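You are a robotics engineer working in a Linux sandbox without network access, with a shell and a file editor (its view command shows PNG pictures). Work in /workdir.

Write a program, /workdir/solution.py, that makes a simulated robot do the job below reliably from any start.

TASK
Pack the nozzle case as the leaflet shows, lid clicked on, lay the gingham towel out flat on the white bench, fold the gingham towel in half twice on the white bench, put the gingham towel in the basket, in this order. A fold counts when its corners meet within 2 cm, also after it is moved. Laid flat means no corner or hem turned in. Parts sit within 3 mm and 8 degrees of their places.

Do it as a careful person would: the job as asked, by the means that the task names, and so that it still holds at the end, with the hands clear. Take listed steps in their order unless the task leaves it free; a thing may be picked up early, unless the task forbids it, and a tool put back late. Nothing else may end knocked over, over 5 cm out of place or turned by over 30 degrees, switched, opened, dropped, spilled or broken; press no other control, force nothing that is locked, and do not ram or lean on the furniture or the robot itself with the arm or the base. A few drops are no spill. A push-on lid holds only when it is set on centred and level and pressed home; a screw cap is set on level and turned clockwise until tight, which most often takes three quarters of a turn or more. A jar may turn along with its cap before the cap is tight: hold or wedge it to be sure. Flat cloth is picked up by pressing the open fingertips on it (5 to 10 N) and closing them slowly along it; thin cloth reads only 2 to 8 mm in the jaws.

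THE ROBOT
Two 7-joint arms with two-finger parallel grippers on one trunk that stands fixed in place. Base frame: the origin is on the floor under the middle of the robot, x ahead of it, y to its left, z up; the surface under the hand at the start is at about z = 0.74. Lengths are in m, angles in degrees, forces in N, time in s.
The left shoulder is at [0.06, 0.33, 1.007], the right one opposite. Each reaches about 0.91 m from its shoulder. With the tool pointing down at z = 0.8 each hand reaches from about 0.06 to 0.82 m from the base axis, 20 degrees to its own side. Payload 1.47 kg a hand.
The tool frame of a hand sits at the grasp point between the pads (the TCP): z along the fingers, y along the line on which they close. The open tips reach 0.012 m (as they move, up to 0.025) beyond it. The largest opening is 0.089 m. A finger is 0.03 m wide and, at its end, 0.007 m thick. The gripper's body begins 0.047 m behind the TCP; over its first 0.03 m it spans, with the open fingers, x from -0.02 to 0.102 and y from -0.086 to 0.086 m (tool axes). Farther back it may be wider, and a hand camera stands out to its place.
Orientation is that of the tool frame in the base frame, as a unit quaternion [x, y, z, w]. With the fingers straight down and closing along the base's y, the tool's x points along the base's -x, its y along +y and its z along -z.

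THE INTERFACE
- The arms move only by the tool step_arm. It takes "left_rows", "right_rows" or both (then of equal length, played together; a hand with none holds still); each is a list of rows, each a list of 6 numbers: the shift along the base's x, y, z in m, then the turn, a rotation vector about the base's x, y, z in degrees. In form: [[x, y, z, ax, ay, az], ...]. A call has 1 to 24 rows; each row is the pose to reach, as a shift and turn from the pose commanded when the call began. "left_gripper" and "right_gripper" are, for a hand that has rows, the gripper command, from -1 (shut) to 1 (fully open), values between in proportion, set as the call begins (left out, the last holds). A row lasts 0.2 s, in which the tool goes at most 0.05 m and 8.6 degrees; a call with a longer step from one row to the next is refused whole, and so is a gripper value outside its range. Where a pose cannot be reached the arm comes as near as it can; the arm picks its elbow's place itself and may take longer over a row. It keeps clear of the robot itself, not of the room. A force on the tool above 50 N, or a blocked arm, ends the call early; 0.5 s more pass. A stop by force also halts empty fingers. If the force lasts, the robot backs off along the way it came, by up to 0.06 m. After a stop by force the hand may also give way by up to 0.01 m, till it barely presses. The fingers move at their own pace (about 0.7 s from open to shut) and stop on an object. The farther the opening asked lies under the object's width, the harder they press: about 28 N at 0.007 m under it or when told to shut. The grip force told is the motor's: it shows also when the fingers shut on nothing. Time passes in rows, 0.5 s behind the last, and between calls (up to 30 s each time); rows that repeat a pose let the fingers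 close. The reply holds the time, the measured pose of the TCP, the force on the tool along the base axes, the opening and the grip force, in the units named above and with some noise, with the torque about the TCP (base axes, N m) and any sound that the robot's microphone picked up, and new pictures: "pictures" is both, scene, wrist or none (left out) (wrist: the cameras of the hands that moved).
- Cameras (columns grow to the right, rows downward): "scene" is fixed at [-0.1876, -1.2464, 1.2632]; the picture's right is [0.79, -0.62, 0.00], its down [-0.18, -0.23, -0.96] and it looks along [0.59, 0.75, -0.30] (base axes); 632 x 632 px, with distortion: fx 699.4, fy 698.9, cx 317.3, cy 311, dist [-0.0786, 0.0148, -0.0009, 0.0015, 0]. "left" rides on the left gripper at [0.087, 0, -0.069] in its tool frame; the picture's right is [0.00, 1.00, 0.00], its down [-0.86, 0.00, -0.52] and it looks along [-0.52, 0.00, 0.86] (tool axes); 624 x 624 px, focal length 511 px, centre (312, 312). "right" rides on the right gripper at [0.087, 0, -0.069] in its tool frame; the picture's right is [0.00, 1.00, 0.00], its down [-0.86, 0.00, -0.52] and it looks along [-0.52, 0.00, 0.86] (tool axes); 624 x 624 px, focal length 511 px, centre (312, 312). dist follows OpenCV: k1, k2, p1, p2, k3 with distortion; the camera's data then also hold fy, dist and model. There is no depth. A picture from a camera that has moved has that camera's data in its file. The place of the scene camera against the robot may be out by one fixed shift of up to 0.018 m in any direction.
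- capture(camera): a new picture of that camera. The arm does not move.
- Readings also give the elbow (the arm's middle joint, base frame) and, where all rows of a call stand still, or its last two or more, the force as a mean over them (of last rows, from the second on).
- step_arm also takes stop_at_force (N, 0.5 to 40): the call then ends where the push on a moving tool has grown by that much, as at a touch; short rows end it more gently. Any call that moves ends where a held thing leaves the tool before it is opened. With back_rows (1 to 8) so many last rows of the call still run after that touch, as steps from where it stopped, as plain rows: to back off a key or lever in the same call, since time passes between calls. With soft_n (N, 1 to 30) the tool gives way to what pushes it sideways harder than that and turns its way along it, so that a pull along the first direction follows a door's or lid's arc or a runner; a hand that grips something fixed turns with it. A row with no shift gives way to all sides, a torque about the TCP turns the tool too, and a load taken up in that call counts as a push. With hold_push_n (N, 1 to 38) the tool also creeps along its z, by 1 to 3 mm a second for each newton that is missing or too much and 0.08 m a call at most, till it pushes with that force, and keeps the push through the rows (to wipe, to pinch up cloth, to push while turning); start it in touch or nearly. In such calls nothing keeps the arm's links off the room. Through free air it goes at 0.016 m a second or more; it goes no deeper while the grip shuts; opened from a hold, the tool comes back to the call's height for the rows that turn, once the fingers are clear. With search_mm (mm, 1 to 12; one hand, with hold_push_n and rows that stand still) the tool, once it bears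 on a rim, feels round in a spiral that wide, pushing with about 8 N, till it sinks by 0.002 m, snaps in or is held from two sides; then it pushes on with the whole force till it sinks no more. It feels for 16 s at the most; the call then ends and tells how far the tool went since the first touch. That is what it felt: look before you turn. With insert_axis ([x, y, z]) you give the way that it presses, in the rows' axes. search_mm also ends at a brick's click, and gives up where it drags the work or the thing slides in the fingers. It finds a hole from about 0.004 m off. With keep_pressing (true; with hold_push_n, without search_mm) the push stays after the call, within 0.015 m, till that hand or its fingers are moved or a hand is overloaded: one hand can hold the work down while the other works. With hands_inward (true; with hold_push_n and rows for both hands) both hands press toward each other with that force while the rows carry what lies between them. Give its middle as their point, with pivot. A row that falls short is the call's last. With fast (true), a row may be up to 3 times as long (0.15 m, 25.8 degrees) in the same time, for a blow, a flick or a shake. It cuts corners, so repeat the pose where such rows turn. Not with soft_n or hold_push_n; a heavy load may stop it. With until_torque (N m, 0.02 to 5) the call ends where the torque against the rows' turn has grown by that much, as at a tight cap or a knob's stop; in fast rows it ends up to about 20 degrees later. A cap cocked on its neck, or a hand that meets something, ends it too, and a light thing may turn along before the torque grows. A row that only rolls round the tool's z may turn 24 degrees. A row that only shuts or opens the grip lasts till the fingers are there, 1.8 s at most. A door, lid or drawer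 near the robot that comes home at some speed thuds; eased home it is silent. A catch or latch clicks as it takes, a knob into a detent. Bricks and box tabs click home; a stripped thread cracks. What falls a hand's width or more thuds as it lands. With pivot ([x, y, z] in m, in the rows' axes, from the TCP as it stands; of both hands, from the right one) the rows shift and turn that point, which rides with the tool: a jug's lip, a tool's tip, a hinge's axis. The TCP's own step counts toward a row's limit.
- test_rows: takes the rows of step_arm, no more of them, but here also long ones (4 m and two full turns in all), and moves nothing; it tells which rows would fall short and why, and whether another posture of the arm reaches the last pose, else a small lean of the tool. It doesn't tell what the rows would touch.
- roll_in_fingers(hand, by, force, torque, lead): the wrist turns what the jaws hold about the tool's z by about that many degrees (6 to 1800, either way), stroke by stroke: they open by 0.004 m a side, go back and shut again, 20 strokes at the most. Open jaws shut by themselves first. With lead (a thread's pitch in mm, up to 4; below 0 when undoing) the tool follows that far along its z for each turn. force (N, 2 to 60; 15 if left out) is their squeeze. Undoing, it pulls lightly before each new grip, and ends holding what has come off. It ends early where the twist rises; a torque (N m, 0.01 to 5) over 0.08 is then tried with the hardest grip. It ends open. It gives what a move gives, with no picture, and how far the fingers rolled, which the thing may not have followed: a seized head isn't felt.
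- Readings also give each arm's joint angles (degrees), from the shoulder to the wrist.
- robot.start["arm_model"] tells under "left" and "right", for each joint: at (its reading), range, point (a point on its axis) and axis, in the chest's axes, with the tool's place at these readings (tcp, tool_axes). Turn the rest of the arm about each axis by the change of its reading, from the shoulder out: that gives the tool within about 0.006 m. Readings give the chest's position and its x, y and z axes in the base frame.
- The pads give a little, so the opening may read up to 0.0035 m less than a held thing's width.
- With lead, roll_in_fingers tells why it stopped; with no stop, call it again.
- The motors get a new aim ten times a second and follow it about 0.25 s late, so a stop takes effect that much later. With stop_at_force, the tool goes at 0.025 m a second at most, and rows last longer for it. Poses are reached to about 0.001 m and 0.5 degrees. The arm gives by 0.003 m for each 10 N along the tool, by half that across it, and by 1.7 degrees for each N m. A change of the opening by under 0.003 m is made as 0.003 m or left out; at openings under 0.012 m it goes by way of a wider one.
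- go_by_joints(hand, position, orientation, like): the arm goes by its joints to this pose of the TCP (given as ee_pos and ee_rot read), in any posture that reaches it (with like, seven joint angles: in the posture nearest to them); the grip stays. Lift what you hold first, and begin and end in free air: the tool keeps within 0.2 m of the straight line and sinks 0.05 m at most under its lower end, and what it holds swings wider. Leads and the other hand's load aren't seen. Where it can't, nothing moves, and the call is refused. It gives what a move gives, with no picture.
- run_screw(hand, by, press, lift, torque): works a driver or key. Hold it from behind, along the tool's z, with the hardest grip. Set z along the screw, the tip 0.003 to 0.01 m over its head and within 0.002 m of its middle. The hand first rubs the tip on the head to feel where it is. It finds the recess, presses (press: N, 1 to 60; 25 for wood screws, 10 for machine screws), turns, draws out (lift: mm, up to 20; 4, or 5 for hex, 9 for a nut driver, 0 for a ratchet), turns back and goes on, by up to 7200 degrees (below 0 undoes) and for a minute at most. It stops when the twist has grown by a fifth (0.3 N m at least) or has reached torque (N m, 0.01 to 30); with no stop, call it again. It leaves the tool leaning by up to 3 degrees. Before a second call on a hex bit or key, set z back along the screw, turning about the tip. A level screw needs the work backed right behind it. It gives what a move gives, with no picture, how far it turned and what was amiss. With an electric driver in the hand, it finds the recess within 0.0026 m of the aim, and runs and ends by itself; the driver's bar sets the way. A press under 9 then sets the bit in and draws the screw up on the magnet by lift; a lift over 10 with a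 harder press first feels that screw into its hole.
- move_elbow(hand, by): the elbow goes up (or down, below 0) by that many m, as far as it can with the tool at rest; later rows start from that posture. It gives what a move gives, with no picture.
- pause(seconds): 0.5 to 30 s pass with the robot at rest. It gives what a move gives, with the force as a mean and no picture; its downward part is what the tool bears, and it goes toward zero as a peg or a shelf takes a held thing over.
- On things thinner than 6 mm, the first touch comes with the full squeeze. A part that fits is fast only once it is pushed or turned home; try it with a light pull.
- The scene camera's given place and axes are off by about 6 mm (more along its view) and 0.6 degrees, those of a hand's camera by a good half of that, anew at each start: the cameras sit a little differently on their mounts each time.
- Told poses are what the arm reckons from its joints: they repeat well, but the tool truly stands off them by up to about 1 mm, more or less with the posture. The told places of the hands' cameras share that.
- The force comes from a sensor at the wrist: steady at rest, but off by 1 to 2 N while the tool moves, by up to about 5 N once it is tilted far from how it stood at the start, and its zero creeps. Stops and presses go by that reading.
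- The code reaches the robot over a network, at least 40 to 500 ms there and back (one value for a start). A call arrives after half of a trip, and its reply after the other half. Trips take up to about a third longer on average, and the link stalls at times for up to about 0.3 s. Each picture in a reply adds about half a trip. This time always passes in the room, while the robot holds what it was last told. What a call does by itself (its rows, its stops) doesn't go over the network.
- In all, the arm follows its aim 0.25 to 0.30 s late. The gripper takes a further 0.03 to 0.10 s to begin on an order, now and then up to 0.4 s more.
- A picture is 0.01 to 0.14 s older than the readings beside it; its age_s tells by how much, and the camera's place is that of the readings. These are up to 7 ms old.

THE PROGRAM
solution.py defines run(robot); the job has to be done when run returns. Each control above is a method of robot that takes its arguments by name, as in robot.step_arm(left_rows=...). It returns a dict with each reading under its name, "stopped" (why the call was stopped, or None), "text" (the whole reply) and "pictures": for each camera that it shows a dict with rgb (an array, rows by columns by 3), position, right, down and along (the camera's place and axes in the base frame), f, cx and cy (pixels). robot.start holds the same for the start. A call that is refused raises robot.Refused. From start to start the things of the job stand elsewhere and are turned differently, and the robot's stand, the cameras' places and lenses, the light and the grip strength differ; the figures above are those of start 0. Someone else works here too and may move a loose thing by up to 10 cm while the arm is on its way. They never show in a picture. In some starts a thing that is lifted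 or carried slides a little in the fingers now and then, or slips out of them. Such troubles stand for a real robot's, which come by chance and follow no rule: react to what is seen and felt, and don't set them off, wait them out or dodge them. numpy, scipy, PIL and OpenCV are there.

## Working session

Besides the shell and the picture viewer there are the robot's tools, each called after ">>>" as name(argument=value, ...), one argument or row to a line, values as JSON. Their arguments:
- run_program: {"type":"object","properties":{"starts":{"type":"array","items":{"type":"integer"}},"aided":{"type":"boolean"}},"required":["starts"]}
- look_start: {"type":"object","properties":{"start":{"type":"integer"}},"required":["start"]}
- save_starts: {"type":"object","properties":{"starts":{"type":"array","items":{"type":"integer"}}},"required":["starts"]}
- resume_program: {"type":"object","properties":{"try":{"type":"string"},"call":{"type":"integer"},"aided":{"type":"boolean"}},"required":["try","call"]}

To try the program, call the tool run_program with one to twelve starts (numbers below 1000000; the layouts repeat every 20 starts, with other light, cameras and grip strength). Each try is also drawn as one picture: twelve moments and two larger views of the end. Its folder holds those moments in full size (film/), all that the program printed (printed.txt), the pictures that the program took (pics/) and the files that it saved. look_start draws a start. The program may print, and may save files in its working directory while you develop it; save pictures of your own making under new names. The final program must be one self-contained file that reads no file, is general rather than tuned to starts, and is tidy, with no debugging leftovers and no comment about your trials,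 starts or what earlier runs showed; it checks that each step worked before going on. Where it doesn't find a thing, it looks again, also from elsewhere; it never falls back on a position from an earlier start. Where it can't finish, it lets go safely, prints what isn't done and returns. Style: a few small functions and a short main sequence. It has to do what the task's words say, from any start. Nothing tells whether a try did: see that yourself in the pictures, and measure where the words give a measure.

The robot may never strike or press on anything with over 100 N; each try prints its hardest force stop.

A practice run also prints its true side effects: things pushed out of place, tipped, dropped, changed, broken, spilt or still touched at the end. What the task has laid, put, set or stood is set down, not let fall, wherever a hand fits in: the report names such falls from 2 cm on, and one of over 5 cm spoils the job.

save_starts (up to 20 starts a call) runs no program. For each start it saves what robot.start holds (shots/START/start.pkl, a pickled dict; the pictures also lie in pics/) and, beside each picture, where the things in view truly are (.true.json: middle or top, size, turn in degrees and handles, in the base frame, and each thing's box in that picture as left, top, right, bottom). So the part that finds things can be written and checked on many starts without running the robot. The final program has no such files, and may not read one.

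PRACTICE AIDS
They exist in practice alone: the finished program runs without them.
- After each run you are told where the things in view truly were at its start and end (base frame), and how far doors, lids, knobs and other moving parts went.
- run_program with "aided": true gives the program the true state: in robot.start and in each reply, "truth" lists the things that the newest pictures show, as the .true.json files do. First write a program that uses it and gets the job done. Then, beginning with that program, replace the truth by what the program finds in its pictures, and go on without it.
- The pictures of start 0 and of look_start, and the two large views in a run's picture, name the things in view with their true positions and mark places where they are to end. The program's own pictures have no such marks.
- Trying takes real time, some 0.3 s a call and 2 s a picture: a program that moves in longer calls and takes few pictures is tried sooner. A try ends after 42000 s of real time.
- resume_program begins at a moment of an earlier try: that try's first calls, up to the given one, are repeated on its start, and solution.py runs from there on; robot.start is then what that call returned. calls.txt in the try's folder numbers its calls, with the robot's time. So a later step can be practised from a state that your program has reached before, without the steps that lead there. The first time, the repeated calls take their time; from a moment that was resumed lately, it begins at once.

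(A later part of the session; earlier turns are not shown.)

```bash
cd /workdir && cat src/a_head.py src/b_arms.py src/d_see.py
```

```text
"""Packs the nozzle case, then spreads the gingham towel, folds it twice and lays it in the basket."""
from collections import namedtuple
from contextlib import suppress
from itertools import product

import cv2
import numpy as np
from scipy.ndimage import map_coordinates
from scipy.spatial.transform import Rotation

BENCH = 0.74
WIDE = 0.089
BOTH, LEFT, RIGHT = ("left", "right"), ("left",), ("right",)
SHOULDER = {"left": np.array([0.06, 0.33, 1.007]), "right": np.array([0.06, -0.33, 1.007])}
MOUNT = np.array([0.0, -0.0388, -0.104])


class Setback(Exception):
    """A step did not go as planned; the caller looks again and tries anew."""


# ---------------------------------------------------------------- geometry

def unit(angle):
    return np.stack([np.cos(np.radians(angle)), np.sin(np.radians(angle))], -1)


def heading(v):
    return np.degrees(np.arctan2(v[1], v[0]))


def wrap(angle, about=0.0, period=360.0):
    return about + (angle - about + period / 2) % period - period / 2


def at_height(xy, z):
    return np.concatenate([xy, np.broadcast_to(z, np.shape(xy)[:-1])[..., None]], -1)


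def pose(xy, z, yaw=180.0, pitch=0.0):
    """Tool pose; the camera faces towards yaw, and a pitch of -31 makes it look straight down."""
    return np.array([xy[0], xy[1], z, yaw, pitch, 0.0])


def rotation(p):
    return Rotation.from_euler("ZYX", [p[3], -p[4], p[5]], degrees=True) * Rotation.from_quat([0, 1, 0, 0])


def strain(hand, p, elbow_limit=1.0):
    """1 where a pose is too far out, -1 where it folds the arm up or puts its elbow too far left, else 0."""
    along = rotation(p).apply([0, 0, 1])
    wrist = p[:3] - 0.247 * along - SHOULDER[hand]
    if np.hypot(wrist @ along, np.linalg.norm(np.cross(wrist, along)) - 0.076) > (0.64 if p[2] < 0.8 else 0.63):
        return 1
    out = np.linalg.norm(wrist[:2])
    span = np.hypot(out - 0.076, wrist[2])
    upper_arm = np.arctan2(wrist[2], out - 0.076) + np.arccos(np.clip((span - 0.035 / span) / 0.594, -1, 1))
    elbow = SHOULDER[hand][1] + 0.297 * np.cos(upper_arm) * wrist[1] / out
    return -int(p[2] > 0.9 and out < 0.26 or 0.82 < p[2] < 1.15 and elbow > elbow_limit)


def leaned(hand, p, elbow_limit=1.0, out=None):
    """The pose with the tool leaned as far as the arm needs to reach it, from the shoulder or along a heading."""
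    way, out = strain(hand, p, elbow_limit), heading(p[:2] - SHOULDER[hand][:2]) if out is None else out
    for lean in range(0, 50, 2):
        q = p + np.r_[0, 0, 0, 0, way * lean * unit(out - p[3])]
        if strain(hand, q, elbow_limit) * way <= 0:
            break
    return q


def overhead(hand, xy, z):
    """The pose in which the hand's camera looks at a point of the bench from this height, straight down if it can."""
    for slant in range(0, 32, 3):
        p = pose(np.add(xy, [(z - BENCH) * np.tan(np.radians(slant)), 0]), z, 180, slant - 31)
        p[:3] -= rotation(p).apply([0.087, 0, -0.069])
        if strain(hand, p) >= 0:
            break
    return p


def search(score, guess, span, steps=7, rounds=5):
    """Coarse-to-fine grid search; returns the best parameters and their score."""
    grid = np.array(list(product(np.linspace(-1, 1, steps), repeat=len(guess))))
    for level in range(rounds):
        tries = guess + grid * span * (2.5 / steps) ** level
        scores = score(tries)
        guess = tries[np.argmax(scores)]
    return guess, scores.max()


# ---------------------------------------------------------------- cameras and arms

class View:
    """One picture of a hand camera, which stands off the TCP by mount (in the camera's axes)."""

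    def __init__(self, picture, tcp, mount):
        self.rgb = picture["rgb"].astype(np.float32)
        self.grey = self.rgb.mean(2)
        self.axes = np.array([picture["right"], picture["down"], picture["along"]])
        self.position = tcp + mount @ self.axes
        self.f, self.centre = picture["f"], np.array([picture["cx"], picture["cy"]]) - 0.5

    def project(self, points):
        local = (points - self.position) @ self.axes.T
        return self.f * local[..., :2] / np.maximum(local[..., 2:], 1e-3) + self.centre

    def sees(self, points, margin=0):
        return np.all(np.abs(self.project(points) - self.centre) < self.centre - margin, -1)

    def sample(self, image, points):
        pixels = self.project(points)
        return map_coordinates(image, [pixels[..., 1], pixels[..., 0]], order=1, mode="nearest")

    def on_plane(self, pixels, z):
        rays = at_height((pixels - self.centre) / self.f, 1.0) @ self.axes
        return self.position[:2] + rays[..., :2] * (z - self.position[2]) / np.minimum(rays[..., 2:], -1e-3)


def fit_mount(picture, tcp, turn):
    """Where the hand's camera really sits, from the outline of the wide open fingers."""
    view, along = View(picture, tcp, MOUNT), np.linspace(0.15, 0.9, 12)[:, None]
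    edge = np.array([-0.015, 0.045, 0.012]) + np.vstack([along * [0.03, 0, 0], along * [0, 0, -0.012]])
    edge = np.vstack([edge, edge * [1, -1, 1]])
    outward = np.tile(np.repeat([[0, 0, 1.0], [-1, 0, 0]], 12, 0), (2, 1))
    points = np.array([tcp + turn.apply(edge + outward * d / 1000) for d in (0.4, 1.2, 4, -0.4, -1.2, -4)])
    dark = np.median(view.sample(view.grey, tcp + turn.apply(edge * [0.3, 1, 0])))
    light = np.clip((view.grey - dark) / (dark + 30), 0.2, 1.2)

    def score(mounts):
        values = view.sample(light, points - ((mounts - MOUNT) @ view.axes)[:, None, None])
        return (values[:, :3] - values[:, 3:]).mean((1, 2))
    return search(score, MOUNT, np.array([0.008, 0.008, 0.014]), steps=9)


class Arms:
    """Absolute poses and calibrated pictures on top of the robot's relative rows."""

    def __init__(self, robot):
        self.robot, self.last = robot, robot.start
        self.yaw = {"left": 180 + self.last["left_joint angles"][6], "right": 180 - self.last["right_joint angles"][6]}
        self.mount = {hand: (MOUNT, 0.0) for hand in BOTH}
        self.elbow_limit = 0.385
        for hand in BOTH:
            if hand in self.last["pictures"]:
                self.view(hand)

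    def at(self, hand):
        turn = Rotation.from_quat(self.last[hand + "_ee_rot"]) * Rotation.from_quat([0, 1, 0, 0]).inv()
        yaw, pitch, roll = turn.as_euler("ZYX", degrees=True)
        return np.r_[self.last[hand + "_ee_pos"], wrap(yaw, self.yaw[hand]), -pitch, roll]

    def opening(self, hand):
        return self.last[hand + "_opening"]

    def view(self, hand):
        picture, here = self.last["pictures"][hand], self.at(hand)
        if self.opening(hand) > WIDE - 0.001 and self.mount[hand][1] < 0.9:
            self.mount[hand] = max(self.mount[hand], fit_mount(picture, here[:3], rotation(here)), key=lambda m: m[1])
        return View(picture, here[:3], self.mount[hand][0])

    def look(self, hand):
        self.hold([hand], pictures="wrist")
        return self.view(hand)

    def play(self, rows, width=None, **options):
        """Plays equally long lists of poses; tells whether a touch that was asked for ended them."""
        call = dict(options)
        for hand, poses in rows.items():
            here = self.at(hand)
            call[hand + "_rows"] = [
                np.r_[p[:3] - here[:3], (rotation(p) * rotation(here).inv()).as_rotvec(degrees=True)].tolist()
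                for p in poses]
            if width is not None:
                call[hand + "_gripper"] = float(np.clip(2 * width / WIDE - 1, -1, 1))
        self.last = self.robot.step_arm(**call)
        self.yaw.update({hand: self.at(hand)[3] for hand in rows})
        stop = self.last["stopped"]
        if stop and "stop_at_force" in options and "changed by" in stop:
            return True
        if stop and not ("hold_push_n" in options and "held thing" in stop):
            raise Setback(stop)
        off = max(np.linalg.norm(self.at(hand)[:3] - poses[-1][:3]) for hand, poses in rows.items())
        if off > 0.015 and "hold_push_n" not in options:
            raise Setback("a pose was out of reach")
        return False

    def raise_elbow(self):
        """Brings the left elbow back over its arm, where it is clear of the wall."""
        if abs(self.last["left_joint angles"][2]) > 20:
            self.last = self.robot.move_elbow(hand="left", by=0.2)

    def unwind(self, hand):
        """Takes the twist out of an upper arm that has wound itself up; for a hand in free air at a yaw of 180."""
        joints, here = self.last[hand + "_joint angles"], self.at(hand)
        if abs(joints[2]) > 40:
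            swing = float(wrap(joints[0] + joints[2]))
            with suppress(self.robot.Refused):
                self.last = self.robot.go_by_joints(hand=hand, position=here[:3].tolist(),
                                                    orientation=rotation(here).as_quat().tolist(),
                                                    like=[swing, -15, 0, joints[3], 0, joints[5], swing])

    def move(self, paths, step=0.048, rest=0, **options):
        """Moves one or both hands in straight lines through a pose or a list of poses, minding the left elbow."""
        ways = {hand: [self.at(hand)] + [leaned(hand, p, self.elbow_limit) for p in np.atleast_2d(path)]
                for hand, path in paths.items()}
        rows = {hand: [] for hand in ways}
        for leg in range(1, len(next(iter(ways.values())))):
            spans = [way[leg] - way[leg - 1] for way in ways.values()]
            count = max(max(np.linalg.norm(s[:3]) / step, np.linalg.norm(s[3:]) / 7.0) for s in spans)
            for hand, way in ways.items():
                rows[hand] += list(np.linspace(way[leg - 1], way[leg], max(int(np.ceil(count)), 1) + 1)[1:])
        rows = {hand: poses + poses[-1:] * rest for hand, poses in rows.items()}
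        near_wall = "left" in rows and self.elbow_limit < 0.5 and self.opening("left") > 0.03 and step > 0.04
        part = 5 if near_wall else 24
        for first in range(0, len(next(iter(rows.values()))), part):
            if "left" in rows and self.last["left_elbow"][1] > 0.385:
                self.raise_elbow()
            if self.play({hand: poses[first:first + part] for hand, poses in rows.items()}, **options):
                return True
        return False

    def rise(self, hands, by, **options):
        return self.move({hand: self.at(hand) + [0, 0, by, 0, 0, 0] for hand in hands}, **options)

    def hold(self, hands, rows=1, **options):
        return self.play({hand: [self.at(hand)] * rows for hand in hands}, **options)


# ---------------------------------------------------------------- seeing the bench, the towel and the basket

TOWEL = np.array([0.473, 0.312])
BASKET, RIM = np.array([0.231, 0.306]), 0.785
CRAMPED = 0.213  # nearer than this, the bench is too close to the trunk to work on
Bench = namedtuple("Bench", "front middle half")


def disc(mm):
    return cv2.getStructuringElement(cv2.MORPH_ELLIPSE, (2 * mm + 1, 2 * mm + 1))


class Plan:
    """A view redrawn from straight above, one pixel a millimetre, with x down the rows."""

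    def __init__(self, view, centre=None, half=(300, 330), z=BENCH + 0.002):
        self.origin = (view.position[:2] + [0.04, 0] if centre is None else centre) - np.array(half) / 1000
        points = at_height(self.origin + np.mgrid[:2 * half[0] + 1, :2 * half[1] + 1].transpose(1, 2, 0) / 1000, z)
        white = np.median(view.rgb[view.grey > np.percentile(view.grey, 85)], 0)
        pixels = np.float32(view.project(points))
        rgb = cv2.remap(view.rgb / white, pixels, None, cv2.INTER_LINEAR, borderValue=(0.7,) * 3)
        red, green, blue = np.log(cv2.GaussianBlur(rgb, (0, 0), 1) + 0.06).transpose(2, 0, 1)
        self.grey, self.brown = (red + green + blue) / 3, green - blue
        self.pink = np.minimum(red - green, (red + 2 * blue) / 3 - green + 0.03)

    def towel(self):
        red = cv2.dilate(cv2.erode(np.uint8(self.pink > 0.26), disc(1)), disc(22))
        return cv2.morphologyEx(red * (self.pink > 0.075), cv2.MORPH_CLOSE, disc(14))

    def outline(self, mask):
        """The outline of the largest patch of a mask, in the base frame; None if there is none to speak of."""
        outlines = cv2.findContours(np.uint8(mask), cv2.RETR_EXTERNAL, cv2.CHAIN_APPROX_NONE)[0]
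        outlines = [outline for outline in outlines if cv2.contourArea(outline) > 0.01 * mask.size]
        return self.origin + max(outlines, key=cv2.contourArea)[:, 0, ::-1] / 1000 if outlines else None


def free_bench(view):
    """The bench's front edge, and the middle and half the width of the free space around the towel, or None."""
    plan = Plan(view)
    towel = plan.towel()
    if plan.outline(towel) is None:
        return None
    middle = int(np.nonzero(towel)[1].mean())
    profile = np.median(np.exp(plan.grey[:, max(middle - 120, 0):middle + 120]), 1)
    front = np.argmax(profile[6:350] - profile[:344]) + 3
    grey = cv2.GaussianBlur(plan.grey, (0, 0), 1)
    edges = (np.abs(2 * grey - np.roll(grey, 4, 1) - np.roll(grey, -4, 1)) > 0.12) > cv2.dilate(towel, disc(25))
    taken = np.r_[0, np.flatnonzero(edges[front + 40:front + 340].sum(0) > 8), len(grey.T)]
    right, left = plan.origin[1] + np.array([taken[taken <= middle].max(), taken[taken > middle].min()]) / 1000
    return Bench(max(plan.origin[0] + front / 1000, CRAMPED), (left + right) / 2, (left - right) / 2)


def find_basket(view):
    """The middle of the basket and the heading of its length; None unless all of it is seen."""
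    plan = Plan(view, z=RIM)
    outline = plan.outline(cv2.morphologyEx(np.uint8(plan.brown > 0.2), cv2.MORPH_OPEN, disc(2)))
    if outline is not None:
        centre, size, angle = cv2.minAreaRect(np.float32(outline))
        if np.all(np.abs(np.sort(size) - BASKET) < 0.015):
            return np.r_[centre, wrap(angle + 90 * (size[0] < size[1]), period=180)]


Shape = namedtuple("Shape", "outline corners sides blunt area")


def towel_shape(view, z=BENCH + 0.002):
    """The towel's corners (near left, near right, far right, far left), the sides after them and how blunt they are."""
    plan = Plan(view, z=z)
    outline = plan.outline(plan.towel())
    if outline is None:
        return None
    outwards = wrap(cv2.minAreaRect(np.float32(outline))[2], period=90) + np.array([135, 225, 315, 45])
    corners = outline[np.argmax(outline @ unit(outwards).T, 0)]
    blunt = []
    for corner, outward in zip(corners, outwards):
        around = outline[np.linalg.norm(outline - corner, axis=1) < 0.06] - corner
        blunt.append((around @ unit(outward + np.array([-45, 45])).T).max(0).sum() / np.sqrt(2))
    sides = np.linalg.norm(np.roll(corners, -1, 0) - corners, axis=1)
    return Shape(outline, corners, sides, np.array(blunt), cv2.contourArea(np.float32(outline)) / TOWEL.prod())


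def lies_in(shape, basket):
    if shape is None or shape.area < 0.2:
        return False
    return np.all(np.abs((shape.outline - basket[:2]) @ unit(basket[2] + np.array([90, 0])).T) < BASKET / 2 + 0.004)


def middle_line(shape):
    """The near and far ends of the line half way between the towel's left and right sides."""
    near, far = shape.corners[:2].mean(0), shape.corners[2:].mean(0)
    axes, length = unit(heading(far - near) + np.array([0, 90])), np.linalg.norm(far - near)
    local = (shape.outline - near) @ axes.T
    local = local[np.abs(local[:, 0] / length - 0.5) < 0.4]
    line = np.mean([np.polyfit(*local[local[:, 1] * side > 0].T, 1) for side in (-1, 1)], 0)
    return [near + np.array([along, np.polyval(line, along)]) @ axes for along in (0, length)]


def corner_shift(close, corner, outward, z=BENCH + 0.002, within=0.025):
    """How far a corner of the towel lies off its expected place in a close view; None if it is not there."""
    plan = Plan(close, corner, (int(1000 * within) + 35,) * 2, z)
    outline = plan.outline(plan.towel())
    if outline is not None:
        astray = np.maximum(np.linalg.norm(outline - corner, axis=1) - within - 0.005, 0)
        out = (outline - corner) @ unit(outward) - astray / 2
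        shift = outline[out > out.max() - 0.0015].mean(0) - corner
        return shift if np.linalg.norm(shift) < within else None


def weave_shift(close, far, spot):
    """How far the checks at a spot of a far view lie off it in a close view; None unless the two agree."""
    fit = cv2.matchTemplate(Plan(close, spot, (41, 41)).pink, Plan(far, spot, (30, 30)).pink, cv2.TM_CCOEFF_NORMED)
    return (np.array(np.unravel_index(fit.argmax(), fit.shape)) - 11) / 1000 if fit.max() > 0.55 else None


def red_stripe(view, start, turn, z, period):
    """Where the first red stripe lies to the right of a line through start, as a share of the pattern's period."""
    out = np.arange(0.002, 0.05, 0.0005)
    points = start + out[:, None, None] * unit(turn - 90) + np.linspace(-0.015, 0.015, 31)[:, None] * unit(turn)
    red = view.sample(np.log(view.rgb[..., 0] + 10) - np.log(view.rgb[..., 1] + 10), at_height(points, z)).mean(1)

    def score(tries):
        return np.corrcoef(red, np.cos(2 * np.pi * (out / tries[:, :1] - tries[:, 1:])))[0, 1:]
    return search(score, np.array([period, 0]), np.array([0.2 * period, 0.5]), steps=15, rounds=3)[0][1]


def stripe_at_crest(view, tips, turn):
    """The same for the crest of the loop that a half turned over makes, left of the fingertips; None if not seen."""
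    plan, axes = Plan(view, tips + 0.07 * unit(turn + 90), (70, 110), BENCH + 0.025), unit(turn + np.array([0, 90]))
    outline = plan.outline(plan.towel())
    along, left = np.zeros((2, 0)) if outline is None else axes @ (outline - tips).T
    crest = (left > 0.05) & (np.abs(along + 0.005) < 0.015)
    if crest.sum() > 20:
        slope, offset = np.polyfit(along[crest] + 0.005, left[crest], 1)
        return red_stripe(view, tips + [-0.005, offset] @ axes, turn + np.degrees(slope), BENCH + 0.025, 0.038)
```

```bash
cd /workdir && cat src/c_case.py; cat flipdev.py
```

```text
# ---------------------------------------------------------------- seeing the case, its lid and the nozzles

TRAY, PLATE, CARRY = 0.744, 0.756, 0.85
Box = namedtuple("Box", "name size height tints contrast")
CASE = Box("nozzle case", np.array([0.057, 0.158]), 0.006, (0.33, 0.26), 0.45)
LID = Box("lid", np.array([0.056, 0.157]), 0.051, (0.06, 0.1, 0.14), 0.13)
Nozzle = namedtuple("Nozzle", "name height tip grip width row")
LARGE = Nozzle("large nozzle", 0.0325, 0.0063, 0.034, 0.0212, 0.0115)
SMALL = Nozzle("small nozzle", 0.0302, 0.0026, 0.032, 0.015, -0.014)
PEGS = [(kind, along) for kind in (LARGE, SMALL) for along in np.arange(1.5, -2, -1) * 0.0372]


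def tealness(view):
    red, green, blue = cv2.GaussianBlur(view.rgb, (0, 0), 0.8).transpose(2, 0, 1) + 12
    teal = np.log((green + blue) / (2 * red))
    return teal - np.percentile(teal[view.grey > np.median(view.grey)], 30)


def box_sides(view, teal, box, places, full, foot=TRAY):
    """How clearly each side of a box shows (0 to 1), for each of its places (x, y, heading)."""
    normal = np.array([[1, 0], [-1, 0], [0, 1], [0, -1]])[:, None]
    rim = (normal + np.abs(normal[..., ::-1]) * np.linspace(-0.85, 0.85, 10)[:, None]) * box.size / 2
    axes = np.stack([unit(places[:, 2]), unit(places[:, 2] + 90)], 1)[:, None]
    rim, normal = places[:, None, None, :2] + rim @ axes, normal @ axes
    z = foot + box.height * (((view.position[:2] - rim) * normal).sum(-1) < 0)
    seen, drop = view.sees(at_height(rim, z), 4), 0
    for d in (0.0005, 0.0015, 0.004):
        inner, outer = (view.sample(teal, at_height(rim + s * d * normal, z)) for s in (-1, 1))
        drop += np.clip((inner - outer) / full, -1, 1) / 3
    return (drop * seen).sum(-1) / np.maximum(seen.sum(-1), 5)


def fit_box(view, box, guess, span=0.012, full=None):
    """The place of a box near a guess, or None unless a long side and an end show clearly."""
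    teal, full = tealness(view), full or box.contrast
    place, _ = search(lambda p: box_sides(view, teal, box, p, full).sum(1), guess, np.array([span, span, 6]), steps=9)
    sides = box_sides(view, teal, box, place[None], full)[0]
    return place if min(sides[:2].max(), sides[2:].max()) > 0.45 else None


def find_box(view, box):
    """The place of the case (strong teal) or of the lid (pale teal); None if it is not seen."""
    teal = cv2.GaussianBlur(tealness(view), (0, 0), 1.5)
    if box is LID:
        teal *= 1 - cv2.dilate(cv2.erode(np.uint8(teal > 0.33), np.ones((7, 7))), np.ones((15, 15)))
    for tint in box.tints:
        _, blobs, stats, _ = cv2.connectedComponentsWithStats(np.uint8(teal > tint))
        for blob in np.flatnonzero(stats[1:, cv2.CC_STAT_AREA] > 600) + 1:
            spots = view.on_plane(np.argwhere(blobs == blob)[:, ::-1], TRAY + box.height / 2)
            centre, size, angle = cv2.minAreaRect(np.float32(spots))
            if np.all(np.abs(np.log(np.sort(size) / box.size)) < 0.35 + 5 * box.height):
                place = fit_box(view, box, np.r_[centre, wrap(angle + 90 * (size[0] > size[1]), period=180)])
                if place is not None:
                    return place


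def tip_score(view, kind, feet):
    """How much the picture looks like an upright nozzle on each foot: a dark hole in a crisp, lone ring."""
    light = np.log(view.grey + 10)
    detail = np.minimum(np.abs(light - cv2.GaussianBlur(light, (0, 0), 2)) / 0.12, 1)
    around = at_height(unit(np.arange(0, 360, 22.5)), 0.0)

    def ring(image, radius):
        return view.sample(image, feet[:, None] + around * radius + [0, 0, kind.height])
    wall = np.maximum(ring(light, kind.tip), ring(light, kind.tip + 0.002))
    dark = np.sort(np.clip((wall - ring(light, 0.4 * kind.tip).mean(1, keepdims=True)) / 0.35, -1, 1))[:, :6]
    crisp = ring(detail, kind.tip) + 0.5 * ring(detail, 0.7 * kind.tip) - ring(detail, kind.tip + 0.003)
    return dark.mean(1) + crisp.mean(1) - 0.3 * ring(light, kind.tip + 0.003).std(1)


def fit_nozzle(view, kind, guess, span, foot=TRAY):
    return search(lambda xy: tip_score(view, kind, at_height(xy, foot)), guess, span, int(span / 0.0005) | 5, 2)


def loose_nozzle(view, kind, case, not_at):
    """The clearest nozzle of a kind that stands beside the case, or None."""
    spots = view.on_plane(np.mgrid[24:600:2, 24:600:2].reshape(2, -1).T, TRAY + kind.height)
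    local = (spots - case[:2]) @ unit(case[2] + np.array([0, 90])).T
    free = np.any(np.abs(local) > CASE.size / 2 + 0.01, 1)
    for spot in not_at:
        free &= np.linalg.norm(spots - spot, axis=1) > 0.008
    scores = tip_score(view, kind, at_height(spots[free], TRAY))
    return spots[free][np.argmax(scores)] if scores.max() > 1.3 else None


def peg_at(case, kind, along):
    return case[:2] + kind.row * unit(case[2]) + along * unit(case[2] + 90)


def empty_pegs(view, case):
    return [(kind, along) for kind, along in PEGS
            if fit_nozzle(view, kind, peg_at(case, kind, along), 0.002, PLATE)[1] < 1.55]


# ---------------------------------------------------------------- packing the case

def look_around(arms, near, height, finder, what, hand="right"):
    """Looks down at a point, then from around it, till the finder sees what it is after."""
    for shift in [(0, 0), (-0.08, 0.1), (-0.08, -0.1), (0.08, -0.1), (0.08, 0.1)]:
        try:
            arms.move({hand: overhead(hand, np.add(near[:2], shift), BENCH + height)})
        except Setback:
            continue
        view = arms.look(hand)
        found = finder(view)
        if found is not None:
            return found, view
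    raise Setback(f"cannot see the {what}")


def survey_case(arms, near):
    """Finds the case again and looks at it from straight above."""
    for _ in range(3):
        aim = near[:2] - [0.06, 0]
        near, view = look_around(arms, aim, 0.33, lambda v: find_box(v, CASE), CASE.name)
        if np.linalg.norm(view.position[:2] - near[:2]) < 0.09:
            break
    return near, view


def pick_nozzle(arms, kind, spot, yaw):
    """Takes the nozzle seen at a spot; returns where it stood, or None if it is not there."""
    for _ in range(3):
        arms.move({"right": pose(spot, 0.835, yaw)}, width=kind.width + 0.013)
        spot, score = fit_nozzle(arms.look("right"), kind, spot, 0.012)
        if score < 1.5:
            return None
        if np.linalg.norm(spot - arms.at("right")[:2]) < 0.004:
            break
    arms.move({"right": pose(spot, 0.808, yaw)})
    if not arms.move({"right": pose(spot, TRAY + kind.grip, yaw)}, step=0.005, stop_at_force=5):
        arms.hold(RIGHT, width=0)
    taken = abs(arms.opening("right") - kind.width) < 0.003
    if not taken:
        arms.hold(RIGHT, width=kind.width + 0.013)
    arms.move({"right": pose(spot, CARRY, yaw)})
    return spot if taken else None


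def held_foot(arms, view, kind):
    """Where the held nozzle's foot is, from the TCP; the cone reads thinner as it slides down."""
    if arms.opening("right") < kind.width - 0.008:
        raise Setback(f"the {kind.name} slipped out")
    here, slides = arms.at("right"), np.linspace(-0.014, 0.014, 57)
    feet = at_height(slides[:, None] * unit(here[3]), 2.4 * (arms.opening("right") - kind.width) - kind.grip)
    tips, around = here[:3] + feet[:, None] + [0, 0, kind.height], at_height(unit(np.arange(0, 360, 11.25)), 0.0)
    inner, ring, outer = (view.sample(np.log(view.grey + 10), tips + around * (kind.tip + r)) for r in (-6e-4, 0, 6e-4))
    best = np.argmax(np.minimum(np.abs(inner - ring) + np.abs(outer - ring), 0.5).mean(1))
    return feet[best] * ([1, 1, 1] if abs(slides[best]) > 0.0035 else [0, 0, 1])


def set_nozzle(arms, xy, z, foot):
    """Lowers the held nozzle till it touches; tells how far above z its foot stopped."""
    yaw = arms.at("right")[3]
    arms.move({"right": pose(xy - foot[:2], z + 0.025 - foot[2], yaw)})
    arms.move({"right": pose(xy - foot[:2], z - 0.007 - foot[2], yaw)}, step=0.005, stop_at_force=3)
    return arms.at("right")[2] + foot[2] - z


def let_go(arms, hands, by=0.008, height=0.06):
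    arms.hold(hands, width=max(arms.opening(hand) for hand in hands) + by)
    arms.rise(hands, height)


def stand_down(arms):
    """Stands whatever the right hand holds down where it is and lifts the hand clear."""
    here = arms.at("right")
    if arms.last["right_gripper_force"] > 5 and arms.opening("right") > 0.005:
        arms.move({"right": pose(here[:2], TRAY + 0.02, here[3])}, step=0.005, stop_at_force=4)
    let_go(arms, RIGHT)


def seat_nozzle(arms, kind, along, case, origin):
    """Carries the held nozzle to its peg; one that does not go on is put back where it stood."""
    for _ in range(4):
        arms.move({"right": pose(peg_at(case, kind, along), CARRY, case[2] + 180)})
        view = arms.look("right")
        foot, seen = held_foot(arms, view, kind), fit_box(view, CASE, case)
        case = survey_case(arms, case)[0] if seen is None else seen
        if seen is not None and np.linalg.norm(peg_at(case, kind, along) - arms.at("right")[:2]) < 0.005:
            if set_nozzle(arms, peg_at(case, kind, along), PLATE, foot) < 0.011:
                return let_go(arms, RIGHT)
            arms.rise(RIGHT, 0.03)
    arms.move({"right": pose(origin, CARRY, case[2] + 180)})
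    set_nozzle(arms, origin, TRAY, held_foot(arms, arms.look("right"), kind))
    let_go(arms, RIGHT)


def pack_nozzles(arms):
    """Fills the pegs in the leaflet's order, large nozzles first; returns the place of the case."""
    case, _ = look_around(arms, (0.5, -0.33), 0.5, lambda v: find_box(v, CASE), CASE.name)
    not_at = []
    for _ in range(16):
        arms.move({"right": overhead("right", case[:2] - [0.06, 0], BENCH + 0.33)}, width=WIDE)
        case, view = survey_case(arms, case)
        empty = empty_pegs(view, case)
        if not empty:
            return case
        kind, along = empty[0]
        spot = loose_nozzle(view, kind, case, not_at)
        if spot is None:
            spot, _ = look_around(arms, case[:2] - 0.12 * unit(case[2]), 0.28,
                                  lambda v: loose_nozzle(v, kind, case, not_at), kind.name)
        origin = pick_nozzle(arms, kind, spot, case[2] + 180)
        if origin is None:
            not_at = not_at[-3:] + [spot]
        else:
            not_at = []
            seat_nozzle(arms, kind, along, case, origin)
    raise Setback("the nozzles do not all sit on their pegs")


def pick_lid(arms, lid, foot):
    """Takes the lid across its width, a little off its middle so that the camera sees its end."""
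    yaw = wrap(lid[2] + 90, 150, 180)
    grip = lid[:2] - 0.005 * unit(yaw)
    arms.move({"right": [pose(grip, 0.85, yaw), pose(grip, foot + 0.08, yaw)]}, width=0.076)
    if not arms.move({"right": pose(grip, foot + 0.046, yaw)}, step=0.005, stop_at_force=5):
        arms.hold(RIGHT, width=0)
    taken = abs(arms.opening("right") - LID.size[0]) < 0.005
    if not taken:
        arms.hold(RIGHT, width=0.076)
    arms.move({"right": pose(grip, 0.86, yaw)})
    return taken


def align_lid(arms, case):
    """The pose that brings the held lid straight over the case."""
    for _ in range(3):
        yaw = wrap(case[2] + 90, 150, 180)
        arms.move({"right": pose(case[:2] - 0.035 * unit(yaw), 0.86, yaw)})
        view, here = arms.look("right"), arms.at("right")
        if arms.opening("right") < LID.size[0] - 0.01:
            raise Setback("the lid slipped out")
        seen = fit_box(view, CASE, case, full=0.12)
        if seen is not None:
            slides = np.linspace(-0.007, 0.025, 129)
            places = at_height(here[:2] + slides[:, None] * unit(here[3]), here[3] - 90)
            end = box_sides(view, tealness(view), LID, places, 0.25, here[2] - 0.047)[:, 3]
            yaw = wrap(seen[2] + 90, yaw, 180)
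            return pose(seen[:2] - (slides[np.argmax(end)] + 0.0015) * unit(yaw), 0.86, yaw), seen
        arms.move({"right": pose(here[:2], 0.95, yaw)})
        case = survey_case(arms, case)[0]
    raise Setback("lost sight of the case")


def press_lid(arms, case):
    """Presses the middle of the lid with shut fingertips, ever harder till it snaps; tells whether it is home."""
    yaw = arms.at("right")[3]
    arms.move({"right": pose(case[:2], 0.85, yaw)})
    arms.move({"right": pose(case[:2], 0.84, yaw)}, width=0, rest=3)
    arms.move({"right": pose(case[:2], 0.815, yaw)}, step=0.005, stop_at_force=4)
    for push in (8, 14, 20, 26, 32, 38):
        arms.hold(RIGHT, rows=4, hold_push_n=push)
        if "snap" in arms.last["text"]:
            break
    arms.hold(RIGHT, rows=5, hold_push_n=6)
    top = arms.at("right")[2] - 0.0245
    arms.move({"right": pose(case[:2], 0.87, yaw)})
    return top < TRAY + CASE.height + LID.height + 0.002


def close_lid(arms, case):
    case = survey_case(arms, case)[0]
    lid, foot = look_around(arms, case[:2] + 0.04 * unit(case[2]), 0.33, lambda v: find_box(v, LID), LID.name)[0], TRAY
    for _ in range(5):
        arms.move({"right": pose(lid[:2], 0.88, wrap(lid[2] + 90, 150, 180))}, width=WIDE)
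        seen = fit_box(arms.look("right"), LID, lid) if foot == TRAY else lid
        if seen is None or not pick_lid(arms, seen, foot):
            lid = look_around(arms, lid, 0.33, lambda v: find_box(v, LID), LID.name)[0]
            continue
        over, case = align_lid(arms, case)
        arms.move({"right": [over, over - [0, 0, 0.045, 0, 0, 0]]}, step=0.025)
        arms.move({"right": over - [0, 0, 0.075, 0, 0, 0]}, step=0.003, stop_at_force=4)
        arms.hold(RIGHT, rows=4, hold_push_n=12)
        arms.hold(RIGHT, rows=2, hold_push_n=3)
        let_go(arms, RIGHT, by=0.015)
        if press_lid(arms, case):
            return
        lid, foot = case, PLATE
    raise Setback("the lid does not click on")


def truth(arms,tag):
    r=arms.robot.capture(camera='scene'); name,q=save(arms,'scene',r['pictures']['scene'],tag); q['truth']=r.get('truth'); pickle.dump(q,open(name+'.pkl','wb'))
    T=[t for t in r.get('truth') or [] if t['name']=='gingham towel']
    return (np.array(T[0]['own_corners'])*1000,T[0]['top_z']*1000-740) if T else (np.zeros((4,3)),0)
OUT=[print]
def tell(arms,tag):
    C,top=truth(arms,tag); R=(C-C.mean(0)).round().astype(int)
    OUT[0](tag,'%.0f/%.0f'%tuple(max(np.linalg.norm((a-b)[:k]) for a in C for b in C) for k in (2,3)),'y',*R[:,1],'x',*R[:,0],'z',*(C[:,2]-740).round().astype(int),'t%.0f'%top,'o',*['%.1f'%(arms.opening(h)*1000) for h in BOTH])
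WN=[0]
def snap(arms,tag,hand='left'):
    WN[0]+=1; p=arms.robot.capture(camera=hand)['pictures'][hand]; q=dict(p); cv2.imwrite('w%02d_%s.png'%(WN[0],tag),q.pop('rgb')[...,::-1]); q['tcp']=arms.at(hand); q['mount']=arms.mount[hand]; pickle.dump(q,open('w%02d_%s.pk'%(WN[0],tag),'wb'))
ARMS=[None]; INFLIP=[0]
_cs=corner_shift
def corner_shift(close,corner,outward,*z):
    r=_cs(close,corner,outward,*z)
    if INFLIP[0]:
        C,_=truth(ARMS[0],'x'); seen=(corner+(0 if r is None else r))*1000; near=C[np.argsort(np.linalg.norm(C[:,:2]-seen,axis=1))[:2],:2]
        WN[0]+=1; cv2.imwrite('w%02d_see.png'%WN[0],close.rgb[...,::-1].astype("uint8")); pickle.dump((close.__dict__|{'rgb':close.rgb.astype('uint8'),'grey':None},corner,outward,z),open('w%02d_see.pk'%WN[0],'wb'))
        SEEN.append('(%s|%s)'%('None' if r is None else '%.0f,%.0f'%tuple(r*1000),'%.0f,%.0f'%tuple(seen-near.mean(0)) if np.linalg.norm(seen-near.mean(0))<60 else ''))
    return r
SEEN=[]
_ts=take_side
def take_side(arms,shape):
    r=_ts(arms,shape); snap(arms,'shut'); C,_=truth(arms,'shut'); C=C[np.argsort(np.linalg.norm(C[:,:2]-r*1000,axis=1))[:2]]
    OUT[0]('shut',*['%.0f,%.0f,%.0f'%tuple(c-np.r_[r*1000,740]) for c in C[np.argsort(-C[:,2])]],'o',*['%.1f'%(arms.opening(h)*1000) for h in BOTH]); return r
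_fa=fold_again
def fold_again(arms,bench,view,shape):
    ARMS[0]=arms; INFLIP[0]=1; SEEN.clear(); tell(arms,'once')
    _hold=arms.hold
    def hold(hands,*a,**k):
        if k.get('width')==.018: snap(arms,'placed'); snap(arms,'placedX','right')
        return _hold(hands,*a,**k)
    arms.hold=hold
    try: _fa(arms,bench,view,shape)
    finally: INFLIP[0]=0; del arms.hold; OUT[0]('seen',*SEEN); OUT[0]('pull',*PULL); del PULL[1:]
    tell(arms,'laid')
FILM=[0]
_carry0=carry
def carry(arms,grip,stops,**o):
    if not FILM[0]: return _carry0(arms,grip,stops,**o)
    snap(arms,'c')
    for s in stops:
        mid=np.mean(list(grip.values()),0)[:3]
        if len(stops)==4 and s is not stops[-1]: grip=_carry0(arms,grip,[(*(mid+s[:3])/2,0)],**o); truth(arms,'carry'); snap(arms,'c')
        grip=_carry0(arms,grip,[s],**o); truth(arms,'carry')
    return grip
def pulled(arms,stripe,ahead):
    C,top=truth(arms,'pull'); snap(arms,'pull'); p=arms.at('left'); tip=(p[:3]+rotation(p).apply([0,0,FINGER]))*1000; b=C[np.argsort(C[:,2])[:2]].mean(0)
    PULL.append('%s@%.0f/%.0f'%('None' if ahead is None else '%.2f'%ahead,tip[1],b[1])); PULL[0]='s%.2f'%stripe
PULL=['']
def mark(arms,tag,hand='left',*a):
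    if tag=='pull': return pulled(arms,*a)
    if tag=='square':
        C=truth(arms,'sq')[0][:,:2]; return OUT[0]('square %.0f>%.0f(%.0f)'%(a[0]*1000,a[1]*1000,np.diff(np.linalg.norm(C[:2]-C[2:],axis=1))[0]))
    if tag in ('tip','crease','handed'): tell(arms,tag) if tag=='crease' else truth(arms,tag); snap(arms,tag,hand)
def mark0(arms,tag,hand='left'): tell(arms,tag) if tag not in ('down',) else truth(arms,tag); snap(arms,tag,hand)
_rel=release
def release(arms,grip,*a):
    if arms.at('left')[1]>.3 and len(grip)==1: OUT[0]('end o %.1f'%(arms.opening('left')*1000)); snap(arms,'end')
    _rel(arms,grip,*a)
```

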